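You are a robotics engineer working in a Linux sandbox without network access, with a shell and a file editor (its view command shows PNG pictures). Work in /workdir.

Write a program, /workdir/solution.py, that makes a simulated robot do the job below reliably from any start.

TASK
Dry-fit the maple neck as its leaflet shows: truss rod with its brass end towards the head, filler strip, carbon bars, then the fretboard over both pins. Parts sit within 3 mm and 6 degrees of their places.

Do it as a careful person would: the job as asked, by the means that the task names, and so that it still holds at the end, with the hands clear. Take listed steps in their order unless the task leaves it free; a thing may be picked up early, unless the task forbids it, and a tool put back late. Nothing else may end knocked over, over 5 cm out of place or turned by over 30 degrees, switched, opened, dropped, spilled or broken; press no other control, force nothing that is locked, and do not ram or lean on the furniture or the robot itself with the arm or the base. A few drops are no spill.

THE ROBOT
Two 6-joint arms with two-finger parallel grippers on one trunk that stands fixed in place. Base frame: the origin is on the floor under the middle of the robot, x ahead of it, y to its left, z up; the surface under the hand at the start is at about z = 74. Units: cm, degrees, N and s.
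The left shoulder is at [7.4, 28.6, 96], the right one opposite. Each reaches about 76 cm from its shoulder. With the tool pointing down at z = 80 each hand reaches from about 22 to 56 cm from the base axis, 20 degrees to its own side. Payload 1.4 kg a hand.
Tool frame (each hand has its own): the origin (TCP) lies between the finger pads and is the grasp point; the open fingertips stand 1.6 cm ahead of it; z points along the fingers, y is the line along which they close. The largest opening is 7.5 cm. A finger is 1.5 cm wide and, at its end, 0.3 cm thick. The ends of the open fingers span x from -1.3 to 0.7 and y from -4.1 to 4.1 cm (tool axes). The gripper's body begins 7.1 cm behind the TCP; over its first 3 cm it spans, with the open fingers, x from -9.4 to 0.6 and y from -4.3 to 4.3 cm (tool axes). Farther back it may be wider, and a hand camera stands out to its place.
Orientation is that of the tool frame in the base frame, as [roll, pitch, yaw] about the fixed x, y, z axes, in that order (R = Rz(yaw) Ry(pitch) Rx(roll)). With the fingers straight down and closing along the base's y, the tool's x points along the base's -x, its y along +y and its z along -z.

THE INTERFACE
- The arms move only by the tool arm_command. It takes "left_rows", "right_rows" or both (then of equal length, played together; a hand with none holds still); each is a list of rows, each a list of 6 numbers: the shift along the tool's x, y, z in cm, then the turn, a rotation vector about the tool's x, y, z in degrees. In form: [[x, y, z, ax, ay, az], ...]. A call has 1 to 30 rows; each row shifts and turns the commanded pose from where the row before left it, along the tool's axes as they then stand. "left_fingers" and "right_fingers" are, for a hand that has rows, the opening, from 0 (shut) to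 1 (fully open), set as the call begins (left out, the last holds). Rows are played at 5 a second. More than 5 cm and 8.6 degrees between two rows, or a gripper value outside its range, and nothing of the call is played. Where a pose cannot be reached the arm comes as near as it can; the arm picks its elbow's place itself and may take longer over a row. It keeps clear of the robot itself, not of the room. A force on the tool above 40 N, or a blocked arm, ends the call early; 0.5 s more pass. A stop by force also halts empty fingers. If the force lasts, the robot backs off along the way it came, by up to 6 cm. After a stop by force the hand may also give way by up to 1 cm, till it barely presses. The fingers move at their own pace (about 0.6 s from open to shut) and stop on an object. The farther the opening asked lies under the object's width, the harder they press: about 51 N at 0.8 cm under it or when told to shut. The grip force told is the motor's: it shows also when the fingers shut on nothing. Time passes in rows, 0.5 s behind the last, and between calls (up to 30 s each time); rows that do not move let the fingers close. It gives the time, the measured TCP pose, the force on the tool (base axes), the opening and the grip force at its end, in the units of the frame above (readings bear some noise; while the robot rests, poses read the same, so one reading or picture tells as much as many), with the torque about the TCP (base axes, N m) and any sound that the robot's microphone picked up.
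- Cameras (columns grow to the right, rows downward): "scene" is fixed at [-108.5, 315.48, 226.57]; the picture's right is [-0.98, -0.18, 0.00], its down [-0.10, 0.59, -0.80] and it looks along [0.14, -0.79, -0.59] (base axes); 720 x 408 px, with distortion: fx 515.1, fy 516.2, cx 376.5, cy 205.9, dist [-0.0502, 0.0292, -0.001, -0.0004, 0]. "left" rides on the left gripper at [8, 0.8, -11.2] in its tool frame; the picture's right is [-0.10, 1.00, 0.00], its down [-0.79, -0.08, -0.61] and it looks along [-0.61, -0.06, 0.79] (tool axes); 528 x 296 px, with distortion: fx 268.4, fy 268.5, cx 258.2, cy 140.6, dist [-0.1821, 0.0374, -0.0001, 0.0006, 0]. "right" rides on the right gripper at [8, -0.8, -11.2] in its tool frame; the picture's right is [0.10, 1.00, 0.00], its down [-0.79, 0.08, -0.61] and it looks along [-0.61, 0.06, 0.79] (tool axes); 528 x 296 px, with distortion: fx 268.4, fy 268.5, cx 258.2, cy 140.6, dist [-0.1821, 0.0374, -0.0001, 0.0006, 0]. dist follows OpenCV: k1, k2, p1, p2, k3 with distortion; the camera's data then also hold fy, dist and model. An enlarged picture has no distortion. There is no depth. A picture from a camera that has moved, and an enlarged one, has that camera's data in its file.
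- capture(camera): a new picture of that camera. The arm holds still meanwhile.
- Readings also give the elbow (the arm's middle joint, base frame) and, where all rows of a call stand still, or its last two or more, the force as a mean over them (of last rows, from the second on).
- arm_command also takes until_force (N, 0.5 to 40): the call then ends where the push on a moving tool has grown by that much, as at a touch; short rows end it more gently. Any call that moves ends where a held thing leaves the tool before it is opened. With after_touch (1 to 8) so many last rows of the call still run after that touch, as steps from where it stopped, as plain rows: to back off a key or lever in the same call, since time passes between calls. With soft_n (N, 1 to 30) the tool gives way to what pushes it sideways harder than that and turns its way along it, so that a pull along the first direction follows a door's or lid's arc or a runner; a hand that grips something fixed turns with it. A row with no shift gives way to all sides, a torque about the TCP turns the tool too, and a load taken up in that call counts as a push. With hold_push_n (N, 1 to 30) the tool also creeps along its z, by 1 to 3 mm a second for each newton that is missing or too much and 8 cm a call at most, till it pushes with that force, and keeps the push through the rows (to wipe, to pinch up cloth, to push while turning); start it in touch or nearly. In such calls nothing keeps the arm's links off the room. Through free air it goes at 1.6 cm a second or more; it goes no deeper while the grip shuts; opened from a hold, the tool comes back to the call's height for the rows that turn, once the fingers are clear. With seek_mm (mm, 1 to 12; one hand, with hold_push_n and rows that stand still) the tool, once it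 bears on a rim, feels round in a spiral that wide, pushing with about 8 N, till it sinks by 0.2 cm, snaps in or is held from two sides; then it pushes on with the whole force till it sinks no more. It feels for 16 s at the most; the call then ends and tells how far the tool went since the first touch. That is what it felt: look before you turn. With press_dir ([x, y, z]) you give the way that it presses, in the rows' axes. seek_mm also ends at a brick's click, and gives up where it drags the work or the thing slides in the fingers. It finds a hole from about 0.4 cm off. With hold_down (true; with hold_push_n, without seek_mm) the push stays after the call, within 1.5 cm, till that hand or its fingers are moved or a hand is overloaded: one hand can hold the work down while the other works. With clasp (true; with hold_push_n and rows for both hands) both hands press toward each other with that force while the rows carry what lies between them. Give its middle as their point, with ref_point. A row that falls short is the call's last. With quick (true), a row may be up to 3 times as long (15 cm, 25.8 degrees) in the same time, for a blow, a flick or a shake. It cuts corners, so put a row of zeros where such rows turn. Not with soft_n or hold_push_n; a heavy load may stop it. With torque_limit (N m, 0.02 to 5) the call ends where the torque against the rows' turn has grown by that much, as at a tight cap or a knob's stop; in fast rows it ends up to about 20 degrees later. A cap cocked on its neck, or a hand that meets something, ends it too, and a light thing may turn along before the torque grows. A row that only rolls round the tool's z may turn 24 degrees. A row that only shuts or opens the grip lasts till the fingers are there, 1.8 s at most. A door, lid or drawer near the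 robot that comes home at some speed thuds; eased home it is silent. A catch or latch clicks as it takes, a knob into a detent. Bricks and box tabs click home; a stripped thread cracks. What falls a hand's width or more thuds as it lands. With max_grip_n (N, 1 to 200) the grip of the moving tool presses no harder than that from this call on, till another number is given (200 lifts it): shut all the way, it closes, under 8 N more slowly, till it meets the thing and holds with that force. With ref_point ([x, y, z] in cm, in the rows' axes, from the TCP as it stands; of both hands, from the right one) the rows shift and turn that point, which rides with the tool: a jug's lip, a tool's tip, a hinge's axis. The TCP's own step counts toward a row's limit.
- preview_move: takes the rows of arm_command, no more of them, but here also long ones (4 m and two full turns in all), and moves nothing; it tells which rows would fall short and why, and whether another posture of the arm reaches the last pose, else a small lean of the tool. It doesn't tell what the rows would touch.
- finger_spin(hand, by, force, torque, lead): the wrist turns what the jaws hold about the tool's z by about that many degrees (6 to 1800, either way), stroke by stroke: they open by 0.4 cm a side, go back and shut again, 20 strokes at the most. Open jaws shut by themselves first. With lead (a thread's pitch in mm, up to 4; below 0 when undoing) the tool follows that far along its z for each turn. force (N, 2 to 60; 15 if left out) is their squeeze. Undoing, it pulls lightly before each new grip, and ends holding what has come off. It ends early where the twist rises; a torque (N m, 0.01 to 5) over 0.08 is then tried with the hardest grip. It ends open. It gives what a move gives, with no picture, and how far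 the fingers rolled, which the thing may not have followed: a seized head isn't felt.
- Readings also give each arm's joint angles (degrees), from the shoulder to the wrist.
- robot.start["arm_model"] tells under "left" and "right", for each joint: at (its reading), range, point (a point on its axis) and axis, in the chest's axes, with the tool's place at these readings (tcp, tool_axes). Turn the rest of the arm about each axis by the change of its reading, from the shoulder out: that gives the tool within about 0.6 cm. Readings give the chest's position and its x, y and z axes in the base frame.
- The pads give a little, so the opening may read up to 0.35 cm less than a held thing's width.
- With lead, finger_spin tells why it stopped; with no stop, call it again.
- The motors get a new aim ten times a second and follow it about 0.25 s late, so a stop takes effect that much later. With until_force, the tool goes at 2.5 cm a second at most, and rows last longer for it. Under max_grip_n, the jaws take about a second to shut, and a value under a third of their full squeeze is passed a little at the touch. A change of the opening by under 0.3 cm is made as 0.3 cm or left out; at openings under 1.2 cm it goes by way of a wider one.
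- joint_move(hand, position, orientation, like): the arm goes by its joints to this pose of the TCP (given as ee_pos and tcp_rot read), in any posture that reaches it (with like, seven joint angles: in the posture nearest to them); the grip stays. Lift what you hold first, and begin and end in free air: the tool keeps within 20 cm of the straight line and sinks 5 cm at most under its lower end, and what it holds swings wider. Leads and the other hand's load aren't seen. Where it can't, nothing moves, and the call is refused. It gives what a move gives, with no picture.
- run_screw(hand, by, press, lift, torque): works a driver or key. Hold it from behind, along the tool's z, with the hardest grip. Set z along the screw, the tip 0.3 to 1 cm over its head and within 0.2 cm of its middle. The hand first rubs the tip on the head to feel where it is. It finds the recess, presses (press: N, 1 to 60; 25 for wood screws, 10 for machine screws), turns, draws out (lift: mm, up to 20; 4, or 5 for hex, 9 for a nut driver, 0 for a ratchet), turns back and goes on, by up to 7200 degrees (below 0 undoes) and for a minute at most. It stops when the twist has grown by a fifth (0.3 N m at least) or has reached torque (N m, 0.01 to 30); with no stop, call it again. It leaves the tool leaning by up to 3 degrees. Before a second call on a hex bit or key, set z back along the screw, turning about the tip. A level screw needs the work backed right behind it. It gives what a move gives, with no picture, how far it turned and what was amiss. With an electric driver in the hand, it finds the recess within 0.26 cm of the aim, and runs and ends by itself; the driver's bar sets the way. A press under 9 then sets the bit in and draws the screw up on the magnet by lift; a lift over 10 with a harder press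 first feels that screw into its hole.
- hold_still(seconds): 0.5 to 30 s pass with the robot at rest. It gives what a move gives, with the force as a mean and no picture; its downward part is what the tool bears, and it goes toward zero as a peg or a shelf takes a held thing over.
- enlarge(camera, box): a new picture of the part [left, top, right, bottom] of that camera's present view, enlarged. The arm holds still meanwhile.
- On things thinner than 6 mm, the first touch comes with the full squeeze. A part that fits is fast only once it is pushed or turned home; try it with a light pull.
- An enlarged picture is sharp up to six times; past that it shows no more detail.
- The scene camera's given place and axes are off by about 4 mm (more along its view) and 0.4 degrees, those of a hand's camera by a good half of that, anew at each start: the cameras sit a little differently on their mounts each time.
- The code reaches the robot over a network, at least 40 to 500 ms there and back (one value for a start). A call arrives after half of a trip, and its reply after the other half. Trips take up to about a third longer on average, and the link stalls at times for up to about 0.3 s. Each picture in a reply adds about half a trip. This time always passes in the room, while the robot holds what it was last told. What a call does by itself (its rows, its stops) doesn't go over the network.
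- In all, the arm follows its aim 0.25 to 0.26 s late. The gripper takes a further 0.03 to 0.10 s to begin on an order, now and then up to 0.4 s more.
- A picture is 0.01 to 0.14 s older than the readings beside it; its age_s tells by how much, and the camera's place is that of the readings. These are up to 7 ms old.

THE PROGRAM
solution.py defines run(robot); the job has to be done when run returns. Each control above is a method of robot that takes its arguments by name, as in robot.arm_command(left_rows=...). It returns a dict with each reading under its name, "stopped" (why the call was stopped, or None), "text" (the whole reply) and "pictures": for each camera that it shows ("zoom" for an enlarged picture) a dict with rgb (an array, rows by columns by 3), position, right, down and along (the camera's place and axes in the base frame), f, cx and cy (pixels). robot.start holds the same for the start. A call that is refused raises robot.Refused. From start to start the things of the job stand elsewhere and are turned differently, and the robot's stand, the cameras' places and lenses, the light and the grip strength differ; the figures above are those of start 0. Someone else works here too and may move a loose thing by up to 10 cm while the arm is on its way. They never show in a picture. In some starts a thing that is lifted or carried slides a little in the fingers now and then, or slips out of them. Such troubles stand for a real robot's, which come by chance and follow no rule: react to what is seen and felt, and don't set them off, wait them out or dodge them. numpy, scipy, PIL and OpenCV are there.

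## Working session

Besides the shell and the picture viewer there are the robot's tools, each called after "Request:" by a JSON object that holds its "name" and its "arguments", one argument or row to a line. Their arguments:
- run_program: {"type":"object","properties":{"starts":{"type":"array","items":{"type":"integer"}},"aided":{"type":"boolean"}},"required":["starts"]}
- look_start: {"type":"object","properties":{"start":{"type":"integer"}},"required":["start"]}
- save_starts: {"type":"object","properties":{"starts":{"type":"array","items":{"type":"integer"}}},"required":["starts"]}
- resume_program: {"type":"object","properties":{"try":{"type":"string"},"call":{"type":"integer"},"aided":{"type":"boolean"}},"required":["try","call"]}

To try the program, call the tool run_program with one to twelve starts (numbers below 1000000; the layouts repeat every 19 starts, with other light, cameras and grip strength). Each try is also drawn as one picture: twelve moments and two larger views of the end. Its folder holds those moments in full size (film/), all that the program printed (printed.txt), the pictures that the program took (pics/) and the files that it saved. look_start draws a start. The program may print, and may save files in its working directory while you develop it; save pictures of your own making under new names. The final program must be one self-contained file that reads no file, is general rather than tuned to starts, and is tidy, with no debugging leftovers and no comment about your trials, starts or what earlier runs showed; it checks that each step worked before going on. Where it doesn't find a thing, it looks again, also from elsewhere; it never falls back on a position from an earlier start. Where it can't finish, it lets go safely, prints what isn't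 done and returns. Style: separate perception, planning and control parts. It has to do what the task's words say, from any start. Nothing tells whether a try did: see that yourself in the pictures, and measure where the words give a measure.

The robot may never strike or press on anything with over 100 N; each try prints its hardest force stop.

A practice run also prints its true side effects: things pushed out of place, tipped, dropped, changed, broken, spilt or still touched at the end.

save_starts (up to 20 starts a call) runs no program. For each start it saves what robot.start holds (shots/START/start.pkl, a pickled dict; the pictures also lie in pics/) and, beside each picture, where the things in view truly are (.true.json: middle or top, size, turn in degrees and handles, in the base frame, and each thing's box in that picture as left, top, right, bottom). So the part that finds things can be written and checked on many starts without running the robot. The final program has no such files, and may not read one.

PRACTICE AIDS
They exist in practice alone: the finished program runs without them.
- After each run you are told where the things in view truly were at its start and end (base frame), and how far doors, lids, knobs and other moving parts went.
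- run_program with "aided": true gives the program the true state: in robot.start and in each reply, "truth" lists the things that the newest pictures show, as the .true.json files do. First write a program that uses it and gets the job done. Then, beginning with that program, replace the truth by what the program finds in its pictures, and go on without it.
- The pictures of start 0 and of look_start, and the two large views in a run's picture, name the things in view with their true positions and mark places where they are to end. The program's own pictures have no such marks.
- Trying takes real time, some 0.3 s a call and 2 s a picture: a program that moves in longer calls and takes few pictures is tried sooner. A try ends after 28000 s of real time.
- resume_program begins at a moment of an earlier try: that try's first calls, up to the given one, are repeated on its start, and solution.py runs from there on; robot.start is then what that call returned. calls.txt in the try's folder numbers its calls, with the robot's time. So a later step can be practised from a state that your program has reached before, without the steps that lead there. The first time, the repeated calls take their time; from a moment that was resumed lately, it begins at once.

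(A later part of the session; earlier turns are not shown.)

```bash
cd /workdir && cat dev/c5_find.py dev/c6_plan.py
```

```text
# ======================================================================================
# Perception 3: finding the things in a view from above, made from the pictures
# ======================================================================================

class TopView:
    """Log colours of the table as seen from above, for things at a given height. Rows go along y, columns along x."""

    CELL = 0.23
    CORNER = np.array([5.0, -72.0])
    SHAPE = (628, 348)

    def __init__(self, height):
        rows, columns = np.indices(self.SHAPE)
        self.points = np.dstack([self.CORNER + self.CELL * np.dstack([columns, rows]), np.full(self.SHAPE, height)])
        self.colour = np.zeros((*self.SHAPE, 3), np.float32)
        self.detail = np.zeros(self.SHAPE, np.float32)

    def add(self, picture, camera, hidden):
        """Each place keeps the colour of the picture that shows it in most detail."""
        points = apply(inverse(camera), self.points)
        pixels = picture.project(points)
        coarse = points[2::4, 2::4]
        covered = hidden(coarse.reshape(-1, 3)).reshape(coarse.shape[:2])
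        covered = cv2.resize(covered.astype(np.float32), self.SHAPE[::-1]) > 0
        detail = picture.focal[0] * (camera[2, 3] - self.points[0, 0, 2]) / (points ** 2).sum(axis=2)
        detail *= picture.contains(pixels, 1) & ~covered & (detail > 2.6)
        colour = np.log(picture.colours(pixels) + 10)
        green = (detail > 0) & (colour[..., 1] > colour[..., 0] - 0.02) & (colour @ [0.5, -1, 0.5] < -0.1)
        if green.sum() > 500:
            colour -= np.median(colour[green], axis=0)  # relative to the table, so that the light's tint drops out
            better = detail > self.detail
            self.colour[better], self.detail[better] = colour[better], detail[better]

    def colours_at(self, pose, points):
        cells = np.rint((apply(pose, points)[:, 1::-1] - self.CORNER[::-1]) / self.CELL).astype(int)
        return self.colour[tuple(np.clip(cells, 0, np.subtract(self.SHAPE, 1)).T)]

    def sweep(self, pattern, length, count):
        """The best places for a long straight thing, as (score, pose); pattern rates its cross-section from 0 to 1."""
        seen = (self.detail > 0).astype(np.float32)
        if not seen.any():
            return []
        centre, radius = cv2.minEnclosingCircle(cv2.convexHull(cv2.findNonZero(seen)))
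        size, cells = 2 * int(radius) + 41, int(length / self.CELL) | 1
        found = []
        for angle in rad(np.arange(0, 180, 1.5)):
            turn = rotation(angle * Z_AXIS)[:2, :2]
            warp = np.c_[turn, centre - turn @ [size // 2, size // 2]]
            values, known = (cv2.warpAffine(layer, warp, (size, size), flags=cv2.INTER_LINEAR | cv2.WARP_INVERSE_MAP)
                             for layer in (self.colour, seen))
            rating = np.clip(pattern(*cv2.split(cv2.blur(values, (5, 1)))), 0, 1)
            rating = (cv2.dilate(rating, np.ones((3, 1))) - 0.4) * (cv2.erode(known, np.ones((7, 5))) > 0.99)
            inner, outer = (cv2.boxFilter(rating, -1, (n, 1), normalize=False) for n in (cells, cells + 16))
            score = cv2.blur((2 * inner - outer) / (0.6 * cells), (3, 3))
            for _ in range(count):
                _, top, _, (column, row) = cv2.minMaxLoc(score)
                score[max(row - 7, 0):row + 8] = -1
                place = self.CORNER + self.CELL * warp @ [column, row, 1]
                found.append((top, frame((*place, self.points[0, 0, 2]), angle * Z_AXIS)))
        best = []
        for score, pose in sorted(found, key=lambda item: -item[0]):
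            if score > 0.15 and len(best) < count and not any(overlap(pose, other, length) for _, other in best):
                best.append((score, pose))
        return best


def overlap(pose, other, length):
    """Whether two long things would lie along one another."""
    points = apply(inverse(other) @ pose, np.linspace(-0.5, 0.5, 21)[:, None] * length * X_AXIS)
    return ((np.abs(points[:, 1]) < 1.1) & (np.abs(points[:, 0]) < length / 2)).mean() > 0.3


def reversed_pose(pose):
    return pose @ frame(turn=np.pi * Z_AXIS)


def aside(layer, cells):
    return np.roll(layer, cells, axis=0)


def ridge(layer, cells=5):
    return layer - np.maximum(aside(layer, cells), aside(layer, -cells))


def neck_pattern(red, green, blue):
    """Three dark channels between four bright lands."""
    groove = ridge(-(red + green) / 2, 3)
    return np.minimum(groove, np.minimum(aside(groove, 6), aside(groove, -6))) / 0.15


def rod_pattern(red, green, blue):
    return np.minimum(ridge(blue - red), blue - red - 0.15) / 0.25


def filler_pattern(red, green, blue):
    return np.minimum(ridge(red - green), red - green - 0.25) / 0.2


def bar_pattern(red, green, blue):
    """Black, or grey where it mirrors the light, and not the shaded side of something coloured."""
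    colour = cv2.dilate(np.maximum(red - green - 0.5, blue - red - 0.45), np.ones((5, 1)))
    return np.minimum(np.maximum(ridge(-green) / 0.25, ridge(blue - green) / 0.09), -colour / 0.08)


def board_pattern(red, green, blue):
    tint = (red + blue) / 2 - green
    inside = np.minimum(aside(tint, 8), aside(tint, -8))
    return np.minimum(inside - np.maximum(aside(tint, 16), aside(tint, -16)) + 0.04, inside - 0.12) / 0.12


def candidates(view, kind, ahead=X_AXIS):
    """The poses at which a thing of this kind may lie, the likeliest first. It points ahead unless it shows otherwise."""
    pattern, length, count, least = {
        "neck": (neck_pattern, 37.2, 2, 0.15), "rod": (rod_pattern, 38.1, 2, 0.4), "filler": (filler_pattern, 40.6, 3, 0.4),
        "bar": (bar_pattern, 37.0, 6, 0.4), "board": (board_pattern, NECK_LENGTH, 2, 0.35)}[kind]
    poses = [pose if pose[:3, 0] @ ahead > 0 else reversed_pose(pose)
             for score, pose in view.sweep(pattern, length, count) if score > least]
    patch = np.array([(x, y, 0) for x in (-0.3, 0, 0.3) for y in (-0.3, 0, 0.3)])

    def brass(pose):
        return np.sort(view.colours_at(pose, 2 * patch + (NUT_X - SLEEVE_X) * X_AXIS) @ YELLOWER)[-3:].mean()

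    def dots(pose):
        return np.mean([view.colours_at(pose, patch + (*dot, 0))[:, 2].max() for dot in DOTS])

    if kind == "rod":
        poses = [reversed_pose(pose) if brass(reversed_pose(pose)) > brass(pose) + 0.2 else pose for pose in poses]
        return [pose @ frame(-SLEEVE_X * X_AXIS) for pose in poses]
    if kind == "board":
        return [max(pose, reversed_pose(pose), key=dots) for pose in poses]
    return poses


# ======================================================================================
# Planning: postures, routes, viewpoints and grips
# ======================================================================================

HOOK_GAP = 0.6  # shut fingers that are to pull on an edge come down this far behind it


def other(hand):
    return HANDS[hand == "left"]


def grid(*ranges):
    return [values.ravel() for values in np.meshgrid(*ranges, indexing="ij")]


class Planner:
    def __init__(self, belief, neck):
        self.belief, self.neck = belief, neck

    # ---- postures

    def posture(self, hand, tool):
        """The posture at which the tool truly has this pose; NaN where it is out of reach."""
        chain = self.belief.arms[hand].chain
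        joints = true = chain.inverse(tool)
        for _ in range(2):
            joints = joints + true - self.belief.true_joints(hand, joints)
        usable = (chain.room(joints).min(axis=-1) > 0) & (true[..., 2] > chain.low[2] - rad(5))
        return np.where(usable[..., None], joints, np.nan)

    def strain(self, hand, joints):
        """A cost that rises near the joints' limits and near the trunk; infinite for postures that cannot be used."""
        chain = self.belief.arms[hand].chain
        gap = np.nan_to_num(self.trunk_gap(chain.balls(joints)), nan=-1)
        cost = np.exp(-chain.room(joints) / rad([8, 8, 7, 5, 8, 5])) @ [1, 1, 6, 1, 1, 1] + np.exp(-gap)
        return np.where(gap > -0.5, cost, np.inf)

    def parked(self, hand):
        return self.posture(hand, frame((28, 28 if hand == "left" else -28, 97), pointing_down(0)))

    def out_of_the_way(self, hand, others):
        """Postures high up at the arm's own side, the best first, that leave room for the other arm at any of its."""
        x, y, z, facing, lean = grid((18, 23, 28), (22, 28, 34, 40), (97, 103), rad([-30, 0, 30]), rad([0, 25]))
        joints = self.posture(hand, pose_of(pointing_down(facing, lean), np.c_[x, y if hand == "left" else -y, z]))
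        joints = joints[np.isfinite(self.strain(hand, joints))]
        joints = joints[self.room_gap(self.balls(hand, joints)) > 0]
        cost = self.strain(hand, joints) + 3 * np.exp(-self.arm_gap(hand, joints, others) / 2)
        return joints[np.argsort(cost + np.abs(joints - self.parked(hand)).max(axis=1))]

    def small_step(self, hand, points, shift, tolerance, wrist_only=False):
        """Joint turns that shift a held part's end (x, y, z) and its middle (y, z), given in the neck's axes.

        Each turn errs by a share of itself. The shoulder and the elbow also stick and jump, most when they turn back,
        so they take part only where the other joints alone would do worse. The part's roll is left nearly free.
        """
        arm = self.belief.arms[hand]
        twists, axes = arm.chain.twists(self.belief.true_joints(hand)), self.belief.pose(self.neck)[:3, :3].T
        at_end, at_middle = (axes @ (twists[:3] - skew(point) @ twists[3:]) for point in points)
        rates = np.r_[at_end, at_middle[1:], axes[:1] @ twists[3:]] / np.r_[tolerance, rad(2.5)][:, None]
        wanted, effect = np.r_[np.divide(shift, tolerance), np.zeros(7)], np.linalg.norm(rates, axis=0)
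        options = []
        for sticky in ([(0, 0)] if wrist_only else itertools.product((0, 1), repeat=2)):
            system = np.r_[rates * np.r_[1, sticky, 1, 1, 1], np.diag(0.08 * effect)]
            turns = np.linalg.lstsq(system, wanted, rcond=None)[0]
            jumps = (effect * rad(np.where(turns * arm.side < 0, 0.3, 0.15)))[1:3] * sticky
            options.append((np.sum((system @ turns - wanted) ** 2) + jumps @ jumps, turns))
        return min(options, key=lambda option: option[0])[1]

    # ---- room

    def balls(self, hand, joints=None):
        """Spheres round the arm and what it holds."""
        chain, true = self.belief.arms[hand].chain, self.belief.true_joints(hand, joints)
        balls = [chain.balls(true)]
        for body in self.belief.bodies:
            if body.holder == hand:
                centres = apply(chain.forward(true) @ self.belief.local(body), body.axis())
                balls.append(np.concatenate([centres, np.full_like(centres[..., :1], 1 + body.width / 2)], axis=-1))
        return np.concatenate(balls, axis=-2)

    def arm_gap(self, hand, joints, others):
        """The spare room between this arm at each posture and the other arm at any of its.

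        It has to be there both truly and by the readings, which the robot's own guard goes by.
        """
        arms = self.belief.arms
        return np.minimum(clearance(self.balls(hand, joints), self.balls(other(hand), others)) - 0.7,
                          clearance(arms[hand].chain.balls(joints), arms[other(hand)].chain.balls(others)) - 2.7)

    @staticmethod
    def trunk_gap(balls):
        return np.min([solid.distance(balls[..., 8:, :3]) - balls[..., 8:, 3] for solid in TRUNK], axis=(0, -1))

    def outward(self):
        """The sign of the neck's y on the side away from the robot."""
        return -np.sign(inverse(self.belief.pose(self.neck))[1, 3])

    def room_gap(self, balls):
        """How far the spheres stay above the things, and short of the leaflet and of the room beyond the head."""
        if self.neck.anchor is None:
            return (balls[..., 2] - balls[..., 3]).min(axis=-1) - TABLE_Z - 10
        x, y, z = np.moveaxis(apply(inverse(self.belief.pose(self.neck)), balls[..., 6:, :3]), -1, 0)
        return (np.minimum(np.minimum(z - 3.5, 14 - self.outward() * y), 39 - x) - balls[..., 6:, 3]).min(axis=-1)

    def route(self, hand, goal):
        """Postures that lead to the goal clear of the other arm, the trunk and the room; None if there are none."""
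        here, chain = self.belief.joints(hand), self.belief.arms[hand].chain
        tools = chain.forward(self.belief.true_joints(hand, np.array([here, goal])))
        ups = list(self.posture(hand, frame((-4, 0, 6)) @ tools))
        ways = [[], ups[:1], ups[1:], ups]
        if any(body.holder == hand for body in self.belief.bodies):  # a long part turns round high up, in the open
            places = apply(self.belief.pose(self.neck), [(x, self.outward() * y, 16) for y in (-8, -4, -12) for x in (0, -8, 8)])
            ways += [list(self.posture(hand, pose_of(tools[:, :3, :3], place))) for place in places]
        else:
            ways += [[self.parked(hand)], [ups[0], self.parked(hand), ups[1]]]
        for way in ways:
            way = np.array([here, *way, goal])
            if np.isnan(way).any():
                continue
            joints = np.linspace(way[:-1], way[1:], 14, axis=1).reshape(-1, 6)
            balls, arm_gaps = self.balls(hand, joints), self.arm_gap(hand, joints, self.belief.joints(other(hand)))
            gaps = np.array([self.trunk_gap(balls), self.trunk_gap(chain.balls(joints)), self.room_gap(balls)])
            if (arm_gaps.min() > min(0, arm_gaps[0] - 0.3)
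                    and (gaps.min(axis=1) > np.minimum(0, np.minimum(gaps[:, 0], gaps[:, -1]) - 0.7)).all()):
                return list(way[1:])
        return None

    # ---- viewpoints

    def viewpoints(self, hand, targets, bearings, others, distance, elevation):
        """Postures, the best first, whose camera sees the first two targets, and if possible the others.

        They stay in sight at any of the other arm's postures.
        """
        far, high, around, aside, tilt = grid(distance * np.array([1, 1.15, 1.35, 1.6, 1.9]), rad(np.arange(25, 76, 10)),
                                              rad(np.arange(0, 360, 15)), rad([-24, -12, 0, 12, 24]), rad([14, 19, 24]))
        off = np.abs((around[:, None] - bearings + np.pi) % (2 * np.pi) - np.pi).min(axis=1)
        cost = 2 * (far / distance - 1) + np.abs(high - rad(elevation)) / rad(30) + (off / rad(50)) ** 2 + np.abs(aside)
        eyes = targets[0] + far[:, None] * np.c_[np.cos(high) * np.cos(around), np.cos(high) * np.sin(around), np.sin(high)]
        turns = pointing_down(around + np.pi + aside, np.arctan(np.cos(aside) / np.tan(high)) - tilt)
        mount, lens = self.belief.mount(hand), self.belief.arms[hand].lens
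        tools = pose_of(turns, eyes - turns @ mount[:3, 3])
        pixels = lens.project(apply(inverse(tools @ mount), targets))
        past_fingers = pixels[..., 1] < lens.project(apply(inverse(mount), (TIP_X[1], 0, TIP_Z)))[1]
        unseen = ~(lens.contains(pixels, 14) & past_fingers).T
        joints = self.posture(hand, tools)
        cost += self.strain(hand, joints) + np.abs(np.nan_to_num(joints) - self.belief.joints(hand)).max(axis=1) / 8
        cost[unseen[:2].any(axis=0)] = np.inf
        best = np.argsort(cost)[:min(np.isfinite(cost).sum(), 1500)]
        avoid = self.balls(other(hand), others)[..., :21, :]
        sights = [np.linspace(eyes[best], target, 10, axis=1)[:, :-1] for target in targets]
        blocked = np.array([clearance(np.dstack([sight, 0 * sight[..., :1]]), avoid) < -1 for sight in sights])
        blocked |= unseen[:, best] | [BEAM.blocks(target, eyes[best], 1) for target in targets]
        gap = self.arm_gap(hand, joints[best], others)
        cost = cost[best] + 0.5 * blocked.sum(axis=0) + np.exp(1 - gap)
        good = (self.room_gap(self.balls(hand, joints[best])) > 0) & (gap > 1) & ~blocked[0]
        return joints[best[good]][np.argsort(cost[good])]

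    # ---- grips

    @staticmethod
    def grips(part, x, facing, lean, roll, depth):
        """Tool poses in the part's frame, at which the higher fingertip reaches this deep below the part's top."""
        turns = pointing_down(facing, lean, roll)
        tip = turns @ [np.mean(TIP_X), 0, TIP_Z]
        corner = np.abs(turns[:, 2, 0]) * np.ptp(TIP_X) / 2
        tip_z = corner - depth - part.width / 2 * np.abs(np.tan(roll))
        pad = tip - turns[:, :, 2] * ((tip_z + part.depth / 2) / turns[:, 2, 2])[:, None]
        return pose_of(turns, np.c_[x - pad[:, 0], -pad[:, 1], tip_z - tip[:, 2]])

    def choose_grip(self, part, pose):
        """The cost, hand and grip that take the part at this pose with most ease, and can set it on its seat if any can.

        The board may lie beyond the reach of a square grip, so askew ones count too, at a price. They go as deep as
        the table allows, and serve only to bring it nearer.
        """
        slants = (np.arange(-6, 6.1, 2), np.arange(-12, 13, 3), np.arange(-10, 11, 2.5)) if part.kind == "board" else ([0],) * 3
        facing, lean, shift, yaw, roll = grid((0, np.pi), rad(np.arange(-32, 35, 6)), slants[0], rad(slants[1]), rad(slants[2]))
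        askew = (roll != 0) | (np.abs(yaw) > rad(4))
        room = pose[2, 3] - TABLE_Z - 0.15 - (part.width + 0.7) * np.abs(np.tan(roll))
        depth = np.where(askew, np.minimum(room, 0.9), part.depth)
        grips = self.grips(part, part.balance + shift, facing + yaw, lean, roll, depth)
        price = (lean / rad(30)) ** 2 + np.abs(shift) / 1.5 + np.abs(yaw) / rad(2.5) + np.abs(roll) / rad(4) + (roll / rad(7)) ** 4 / 3
        price += np.where(askew, np.where(room > 0.5, 2, np.inf), 0)
        seat, best = self.belief.pose(self.neck) @ frame((*part.seat[:2], 1)), (np.inf, None, None)
        for hand in HANDS:
            # An arm that reaches along the neck has the least fine control over a part's place along it.
            along = unit((seat[:3, 3] - self.belief.arms[hand].chain.points[0]) * [1, 1, 0]) @ seat[:3, 0]
            cost = price + along ** 4 + self.strain(hand, self.posture(hand, pose @ grips))
            chosen = np.argsort(cost)[:min(np.isfinite(cost).sum(), 60)]
            if len(chosen):
                tools = np.array([raised(seat, -1), raised(seat, 4), raised(pose, 3)]) @ grips[chosen, None]
                cost = cost[chosen] + np.minimum(self.strain(hand, self.posture(hand, tools)), (10, 10, 3)).sum(axis=1) / 2
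                best = min(best, (cost.min(), hand, grips[chosen[cost.argmin()]]), key=lambda item: item[0])
        return best

    def choose_swing(self, board):
        """Where to pull on the board's far edge, and its pose afterwards, if that makes it easier to take.

        Pulled on one side, it swings about its rest's support on the other, till its end is close to the jig.
        """
        pose = self.belief.pose(board)
        cost, swing = self.choose_grip(board, pose)[0] - 1.5, (None, None)
        if cost < 3:
            return swing
        far = -np.sign(inverse(pose)[1, 3])
        for side in (-1, 1):
            swung = pose @ turned_about(-side * SUPPORT_X * X_AXIS, rotation(np.outer(rad(np.arange(1, 17)), -0.5 * side * far * Z_AXIS)))
            ends = apply(inverse(self.belief.pose(self.neck)) @ swung, [(20 * side, -far * (2.63 - 0.28 * side), 0)])[:, 0]
            for new_pose in swung[np.abs(ends[:, 1]) > JIG_HALF_WIDTH + 0.1][-1:]:
                new_cost = self.choose_grip(board, new_pose)[0]
                if new_cost < cost:
                    cost, swing = new_cost, ((9 * side, far * (2.63 - 0.13 * side)), new_pose)
        return swing

    def choose_hook(self, board, point):
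        """The hand, and the pose in the board's frame, at which the shut fingers stand just behind this point of its edge."""
        facing, yaw, lean, roll = grid((0, np.pi), rad(np.arange(-30, 31, 10)), rad(np.arange(-30, 31, 6)), rad(np.arange(-40, 41, 4)))
        turns, far = pointing_down(facing + yaw, lean, roll), np.sign(point[1])
        ends = np.array([FINGERS[side][0].corners.reshape(2, 4, 3) for side in FINGERS])
        outline = np.linspace(ends[:, 0], ends[:, 1], 12).reshape(-1, 3) @ np.swapaxes(turns, 1, 2)
        height = -0.9 - outline[..., 2].min(axis=1)
        inner = np.where(outline[..., 2] + height[:, None] < 0, far * outline[..., 1], np.inf).min(axis=1)
        hooks = pose_of(turns, np.c_[point[0] - TIP_Z * turns[:, 0, 2], point[1] + far * (HOOK_GAP - inner), height])
        bulk = np.r_[GRIPPER_BODY.corners, [(11, y, -11) for y in (-3, 3)]]
        price = (lean / rad(30)) ** 2 + (roll / rad(22)) ** 2 + (yaw / rad(30)) ** 2
        price[apply(hooks, bulk)[..., 2].min(axis=1) < 1] = np.inf
        costs = np.array([price + self.strain(hand, self.posture(hand, self.belief.pose(board) @ hooks)) for hand in HANDS])
        hand, index = np.unravel_index(costs.argmin(), costs.shape)
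        return (HANDS[hand], hooks[index]) if np.isfinite(costs.min()) else (None, None)

    def over(self, hand, tool, height):
        """A posture about this far over a tool pose, drawn in toward the shoulder if need be."""
        inward = unit((self.belief.arms[hand].chain.points[0] - tool[:3, 3]) * [1, 1, 0])
        joints = self.posture(hand, pose_of(np.eye(3), height * Z_AXIS + np.arange(0, 3, 0.15)[:, None] * inward) @ tool)
        return joints[np.argmax(np.isfinite(joints[:, 0]))]
```

```bash
cd /workdir && cat dev/c7_control.py dev/c8_survey.py
```

```text
# ======================================================================================
# Control: moving the arms and taking pictures
# ======================================================================================

class Trouble(Exception):
    """A step did not work."""


class Driver:
    LAG = rad([0.26, 0.8, 0.42, 0.4, 0.58, 0.5])      # how far friction keeps each motor behind its command
    RUN_UP = rad([0.7, 1.0, 1.0, -1.0, 0.8, 0.8])     # a joint that always arrives this way always lags alike

    def __init__(self, robot, belief, planner):
        self.robot, self.belief, self.planner = robot, belief, planner
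        self.command = {hand: belief.arms[hand].motors for hand in HANDS}
        self.goal = dict(self.command)
        self.droop = {hand: np.zeros(6) for hand in HANDS}

    # ---- rows

    def play(self, hand, commands, **options):
        """Sends one row for each of these commanded postures."""
        for first in range(0, len(commands), 30):
            postures = np.array([self.command[hand], *commands[first:first + 30]])
            poses = self.belief.arms[hand].chain.forward(postures)
            steps = inverse(poses[:-1]) @ poses[1:]
            rows = np.c_[steps[:, :3, 3], np.degrees(turn_of(steps))].tolist()
            reply = self.robot.arm_command(**{hand + "_rows": rows}, **options)
            self.belief.read(reply)
            self.command[hand] = postures[-1]
            if reply["stopped"] or "out of reach" in reply["text"]:
                self.rebase(hand, reply)
                raise Trouble(f"the {hand} arm did not finish a move: {reply['stopped'] or 'out of reach'}")
        return reply

    def rebase(self, hand, reply):
        """After a move that was cut short, the command is set to where the arm is."""
        arm = self.belief.arms[hand]
        self.command[hand] = self.goal[hand] = arm.motors
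        self.droop[hand], arm.side = np.zeros((2, 6))
        self.belief.shake(hand, 0, 2)
        try:
            self.belief.read(self.robot.joint_move(hand=hand, position=reply[hand + "_ee_pos"],
                                                   orientation=reply[hand + "_tcp_rot"], like=reply[hand + "_joint angles"]))
        except self.robot.Refused:
            pass

    def follow(self, hand, postures, speed, opening=None, give=1.8):
        """Goes through the postures at about this speed (cm/s), leading each joint by its lag and its slack."""
        if np.isnan(postures).any():
            raise Trouble(f"the {hand} arm cannot reach far enough")
        arm = self.belief.arms[hand]
        commands = [self.command[hand]]
        for goal in postures:
            way = goal - self.goal[hand]
            arm.side = np.where(np.abs(way) > rad(0.04), np.sign(way), arm.side)
            start, end = commands[-1], goal + self.droop[hand] + (self.LAG + self.belief.state[arm.slack]) * arm.side
            poses = arm.chain.forward(np.linspace(start, end, 9))
            steps = inverse(poses[:-1]) @ poses[1:]
            length = 8 * np.linalg.norm([steps[:, :3, 3], 30 * turn_of(steps)], axis=2).max()
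            count = 2 + int(5 * length / speed)
            commands += list(start + np.outer(1 - np.cos(np.pi * np.arange(1, count + 1) / count), end - start) / 2)
            self.goal[hand] = goal
        options = {} if opening is None else {hand + "_fingers": opening / FULL_GAP}
        reply = self.play(hand, commands[1:] + commands[-1:], **options)
        short = inverse(arm.chain.forward(arm.motors)) @ arm.chain.forward(self.goal[hand])
        if max(np.linalg.norm(short[:3, 3]), 25 * np.linalg.norm(turn_of(short))) > give:
            self.rebase(hand, reply)
            raise Trouble(f"the {hand} arm was held back")

    def fingers(self, hand, opening):
        self.play(hand, [self.command[hand]] * 3, **{hand + "_fingers": opening / FULL_GAP})

    # ---- moves

    def travel(self, hand, joints, opening=None):
        """A move through free air; the other arm first gets out of the way if it has to."""
        route = self.planner.route(hand, joints)
        if route is None and not any(body.holder == other(hand) for body in self.belief.bodies):
            self.make_way(other(hand), np.linspace(self.belief.joints(hand), joints, 6)[2:])
            route = self.planner.route(hand, joints)
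        if route is None:
            raise Trouble(f"the {hand} arm has no free way")
        self.follow(hand, route, 14, opening)

    def travel_to_any(self, hand, postures):
        """Goes to the first of these postures to which the way is free, and tells whether there was one."""
        for joints in postures[:25]:
            route = self.planner.route(hand, joints)
            if route is not None:
                self.follow(hand, route, 14, FULL_GAP)
                return True
        return False

    def make_way(self, hand, others):
        self.travel_to_any(hand, self.planner.out_of_the_way(hand, others))

    def approach(self, hand, joints, opening=None):
        """A precise move through free air, by way of a run-up. What is left of the error is made up the next time."""
        self.follow(hand, [joints - self.RUN_UP, joints], 4, opening)
        self.droop[hand] += 0.5 * np.clip(joints - self.belief.joints(hand), -rad(1), rad(1))

    def lift(self, hand, height, opening=None):
        tool = self.belief.tool(hand)
        self.follow(hand, [self.planner.over(hand, tool, height)], 4, opening)

    def lift_part(self, part, height):
        """Lifts a held part; one that lies under the trunk's beam is first drawn out from there."""
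        hand, points = part.holder, apply(self.belief.pose(part), part.axis())
        tool, ahead = self.belief.tool(hand), BEAM_FRONT + 2.5 - points[:, 0].min()
        if ahead > 0 and points[:, 2].min() < BEAM.corners[:, 2].min():
            shifts = [(0, 0, 1.8), (ahead, 0, 2.2), (ahead, 0, height)]
            self.follow(hand, [self.planner.over(hand, frame(shift) @ tool, 0) for shift in shifts], 4)
        else:
            self.lift(hand, height)

    def step_by(self, hand, turns):
        """Goes through small joint turns, each counted from the last goal. The arm may touch things meanwhile."""
        self.follow(hand, self.goal[hand] + np.array(turns), 2.5, give=3)

    # ---- pictures

    def capture(self, hand):
        return self.belief.take(hand, self.robot.capture(camera=hand)["pictures"][hand])

    def enlarge(self, hand, points):
        """A picture of the part of the view that holds these points; None if none of them is in view."""
        whole = self.belief.arms[hand].lens
        pixels = whole.project(apply(inverse(self.belief.camera(hand)), points))
        pixels = pixels[whole.contains(pixels)]
        if not len(pixels):
            return None
        low, high = pixels.min(axis=0), pixels.max(axis=0)
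        size = whole.size * np.clip(((high - low + 12) / whole.size).max(), 1 / 5, 0.9)
        corner = np.clip((low + high - size) / 2, 0, whole.size - size)
        reply = self.robot.enlarge(camera=hand, box=[int(value) for value in (*corner, *(corner + size))])
        return self.belief.take(hand, reply["pictures"]["zoom"])


# ======================================================================================
# Looking round: where the neck and the parts are
# ======================================================================================

class Scout:
    def __init__(self, belief, planner, driver, neck):
        self.belief, self.planner, self.driver, self.neck = belief, planner, driver, neck
        self.aligned = set()  # the hands whose cameras have been measured against the neck

    # ---- single pictures

    def look(self, hand, bodies=(), at=None):
        """Takes a picture, enlarged round the points at if given, and fits the neck and these bodies in it."""
        picture = self.driver.capture(hand) if at is None else self.driver.enlarge(hand, at)
        if picture is None:
            return [None] * len(bodies)
        if hand not in self.aligned:
            self.align(self.neck_guesses(hand))
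        elif self.belief.observe(hand, self.neck, 0.75) == ABSENT:
            self.belief.shake(hand, 0.5, 3)
            self.belief.observe(hand, self.neck, 0.75)
        return [None if body.fitted else self.belief.observe(hand, body, 0.6) for body in bodies]

    def magnify(self, hand, body, end):
        """What an enlarged picture shows of one end of the body."""
        if self.driver.enlarge(hand, apply(self.belief.pose(body), body.end_patch(end, 8))) is None:
            return None
        return self.belief.observe(hand, body, 0.7)

    def overlook(self, hands, targets, turn=0.0):
        """Brings one of these hands high over the targets, on the robot's side, and takes a picture. Gives that hand."""
        bearing = heading(self.belief.pose(self.neck)) - self.planner.outward() * np.pi / 2 + turn
        for hand in hands:
            postures = self.planner.viewpoints(hand, targets, [bearing], self.belief.joints(other(hand)), 34, 65)
            if self.driver.travel_to_any(hand, postures):
                self.look(hand)
                return hand
        return None

    # ---- the neck

    def find_neck(self):
        """Finds the neck in pictures from high up, and with it the first measure of each arm's errors."""
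        tips = {hand: [self.belief.match(hand, self.belief.arms[hand].tips)] for hand in HANDS}
        unmeasured = self.belief.saved()
        for lean, facing in ((22, 0), (22, 35), (22, -35), (8, 0), (35, 0)):
            for hand, side in (("left", 1), ("right", -1)):
                joints = self.planner.posture(hand, frame((31, 15 * side, 101), pointing_down(rad(facing), rad(lean))))
                self.driver.travel_to_any(hand, [joints])
                self.driver.enlarge(hand, apply(self.belief.tool(hand), self.belief.arms[hand].tips.shape.points))
                tips[hand].append(self.belief.match(hand, self.belief.arms[hand].tips))
                self.driver.capture(hand)
                tips[hand].append(self.belief.match(hand, self.belief.arms[hand].tips))
            self.align([guess for hand in HANDS for guess in self.neck_guesses(hand)])
            if self.aligned and self.confirms_neck():
                break
            self.belief.restore(unmeasured)
            self.neck.anchor, self.aligned = None, set()
        else:
            raise Trouble("the neck was not found")
        for hand in HANDS:
            best = max(filter(None, tips[hand]), key=lambda samples: samples.weights.sum())
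            self.belief.absorb(hand, self.belief.arms[hand].tips, best)

    def neck_guesses(self, hand):
        """Places all over the hand's last picture at which the neck's edges fit."""
        picture, camera, hidden = self.belief.arms[hand].picture, self.belief.camera(hand), self.belief.hider(hand)
        view, guesses = TopView(TABLE_Z + NECK_HEIGHT), []
        view.add(picture, camera, hidden)
        for pose in candidates(view, "neck"):
            for turned, along in itertools.product((pose, reversed_pose(pose)), np.arange(-12, 13, 3)):
                guess = turned @ frame(along * X_AXIS)
                sight = np.r_[0.06 * (inverse(guess) @ camera)[:3, 3], 0, 0, 0]  # its distance is in doubt too
                doubt = np.diag(np.r_[1.2, 0.15, 0.3, rad([3, 3, 1])] ** 2) + np.outer(sight, sight)
                samples = fit_shape(picture, self.neck.shape, inverse(camera) @ guess, doubt, hidden)[1]
                if samples is not None and samples.quality > 0.88 and samples.end_quality > 0.6:
                    guesses.append((hand, guess, samples))
        return guesses

    def align(self, guesses):
        """Takes in the best guess of each hand that agrees with what is known of the neck."""
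        for hand, guess, samples in sorted(guesses, key=lambda item: -item[2].evidence):
            if self.neck.anchor is None:
                self.belief.put(self.neck, guess, (5, 3, 0.03, 0.02, 0.02, 6))
            near = inverse(self.belief.pose(self.neck)) @ guess
            if hand not in self.aligned and near[0, 0] > 0.95 and np.hypot(*near[:2, 3]) < 10:
                self.belief.absorb(hand, self.neck, samples)
                self.aligned.add(hand)

    def confirms_neck(self):
        """Whether both hands' cameras find the neck, and both of its ends hold up in enlarged pictures."""
        def stretch(end):
            return apply(self.belief.pose(self.neck), [(end * x, 0, 0) for x in (17, 24, 5)])

        left_end = np.sign(self.belief.pose(self.neck)[1, 0])
        for hand, end in zip(HANDS, (left_end, -left_end)):
            for turn in rad([0, 30, -30]):
                if hand not in self.aligned:
                    self.overlook([hand], stretch(end), turn)
        if len(self.aligned) < 2:
            return False
        for hands, end in zip((HANDS, HANDS[::-1]), (left_end, -left_end)):
            if not any(self.magnify(hand, self.neck, end) == WHOLE for hand in hands):
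                hand = self.overlook(hands, stretch(end))
                if hand is None or self.magnify(hand, self.neck, end) != WHOLE:
                    return False
        return True

    # ---- the parts

    def find(self, part):
        """Looks for the part, from several places if need be."""
        usual = 11 if part.kind == "board" else -16
        for outward, turn in ((usual, 0), (usual + 6, 25), (usual - 6, -25), (0, 0)):
            if self.identify(self.survey(outward, rad(turn)), part):
                return
        raise Trouble(f"the {part.name} was not found")

    def survey(self, outward, turn):
        """A view from above of the table this far outward of the neck, from two places."""
        view, neck = TopView(TABLE_Z + REST_HEIGHT + 0.6), self.belief.pose(self.neck)
        y, posted = self.planner.outward() * outward, []
        stretches = [apply(neck, [(x, y, -1.5) for x in xs]) for xs in ((-8, -14, -22, 2), (14, 20, 27, 4))]
        for hands, targets in zip((HANDS, HANDS[::-1]), sorted(stretches, key=lambda points: -points[0, 1])):
            posted.append(self.overlook(hands, targets, turn))
            if posted[-1]:
                view.add(self.belief.arms[posted[-1]].picture, self.belief.camera(posted[-1]), self.belief.hider(posted[-1]))
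        for hand in HANDS:
            if hand not in posted:
                self.look(hand)
        return view

    def identify(self, view, part):
        """Takes the best candidate in the view that enlarged pictures of its ends bear out, if any."""
        neck, rated = self.belief.pose(self.neck), []
        taken = [neck @ frame(y * Y_AXIS) for y in (-4.5, -3, -1.5, 0, 1.5, 3, 4.5)]
        taken += [self.belief.pose(body) for body in self.belief.bodies if body is not part and body.anchor is not None]
        doubt = (0.6, 0.3, 0.03, 0.5, 0.05, 1.0)
        for pose in candidates(view, part.kind, neck[:3, 0]):
            if not any(overlap(pose, pose_taken, part.length) for pose_taken in taken):
                pose[2, 3] = TABLE_Z + REST_HEIGHT + part.height
                self.belief.put(part, pose, doubt)
                matches = [(hand, self.belief.match(hand, part)) for hand in HANDS]
                matches = [(hand, samples) for hand, samples in matches if samples is not None and samples.quality > 0.6]
                if matches:
                    best = max(matches, key=lambda match: match[1].evidence)
                    rated.append((sum(samples.evidence for _, samples in matches), pose, *best))
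        say('candidates', [(round(score, 1), pose[:2, 3].round(1)) for score, pose, *_ in rated])
        before = self.belief.saved()
        for _, pose, best_hand, samples in sorted(rated, key=lambda item: -item[0])[:3]:
            self.belief.put(part, pose, doubt)
            self.belief.absorb(best_hand, part, samples)
            ends = [{self.magnify(hand, part, end) for hand in HANDS} - {None, SIDES} for end in (-1, 1)]
            say('ends', ends)
            if any(ends) and all(WHOLE in verdicts for verdicts in ends if verdicts):
                return True
            self.belief.restore(before)
        part.anchor = None
        return False

    def shows_brass(self, hand, rod, end):
        """Whether the hand's last picture shows brass beyond the steel at this end of the rod."""
        picture = self.belief.arms[hand].picture
        points = [(SLEEVE_X + end * (NUT_X - SLEEVE_X + x), 0, -0.45) for x in (-0.5, -0.25, 0, 0.25, 0.5)]
        seen = inverse(self.belief.camera(hand)) @ self.belief.pose(rod)
        pixels = picture.project(apply(seen, np.add.outer([-2.5, 0, 2.5], np.zeros((5, 1))) * Y_AXIS + points))
        yellow = np.median(np.log(picture.colours(pixels) + 10) @ YELLOWER, axis=1)
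        say('brass', end, yellow)
        return yellow[1] > yellow[[0, 2]].min() + 0.3

    def lies_flush(self, hand, strip):
        """Whether the hand's last picture shows both rims of the strip's channel: a strip that stands out hides one."""
        samples = self.belief.match(hand, self.neck)
        if samples is None:
            return True
        aside = samples.shape.points[samples.index, 1] - strip.seat[1]
        rims = [samples.matched(samples.long & (np.abs(side * aside - 0.33) < 0.1)) for side in (-1, 1)]
        say('rims', rims)
        return not any(rim < 0.6 for rim in rims)
```

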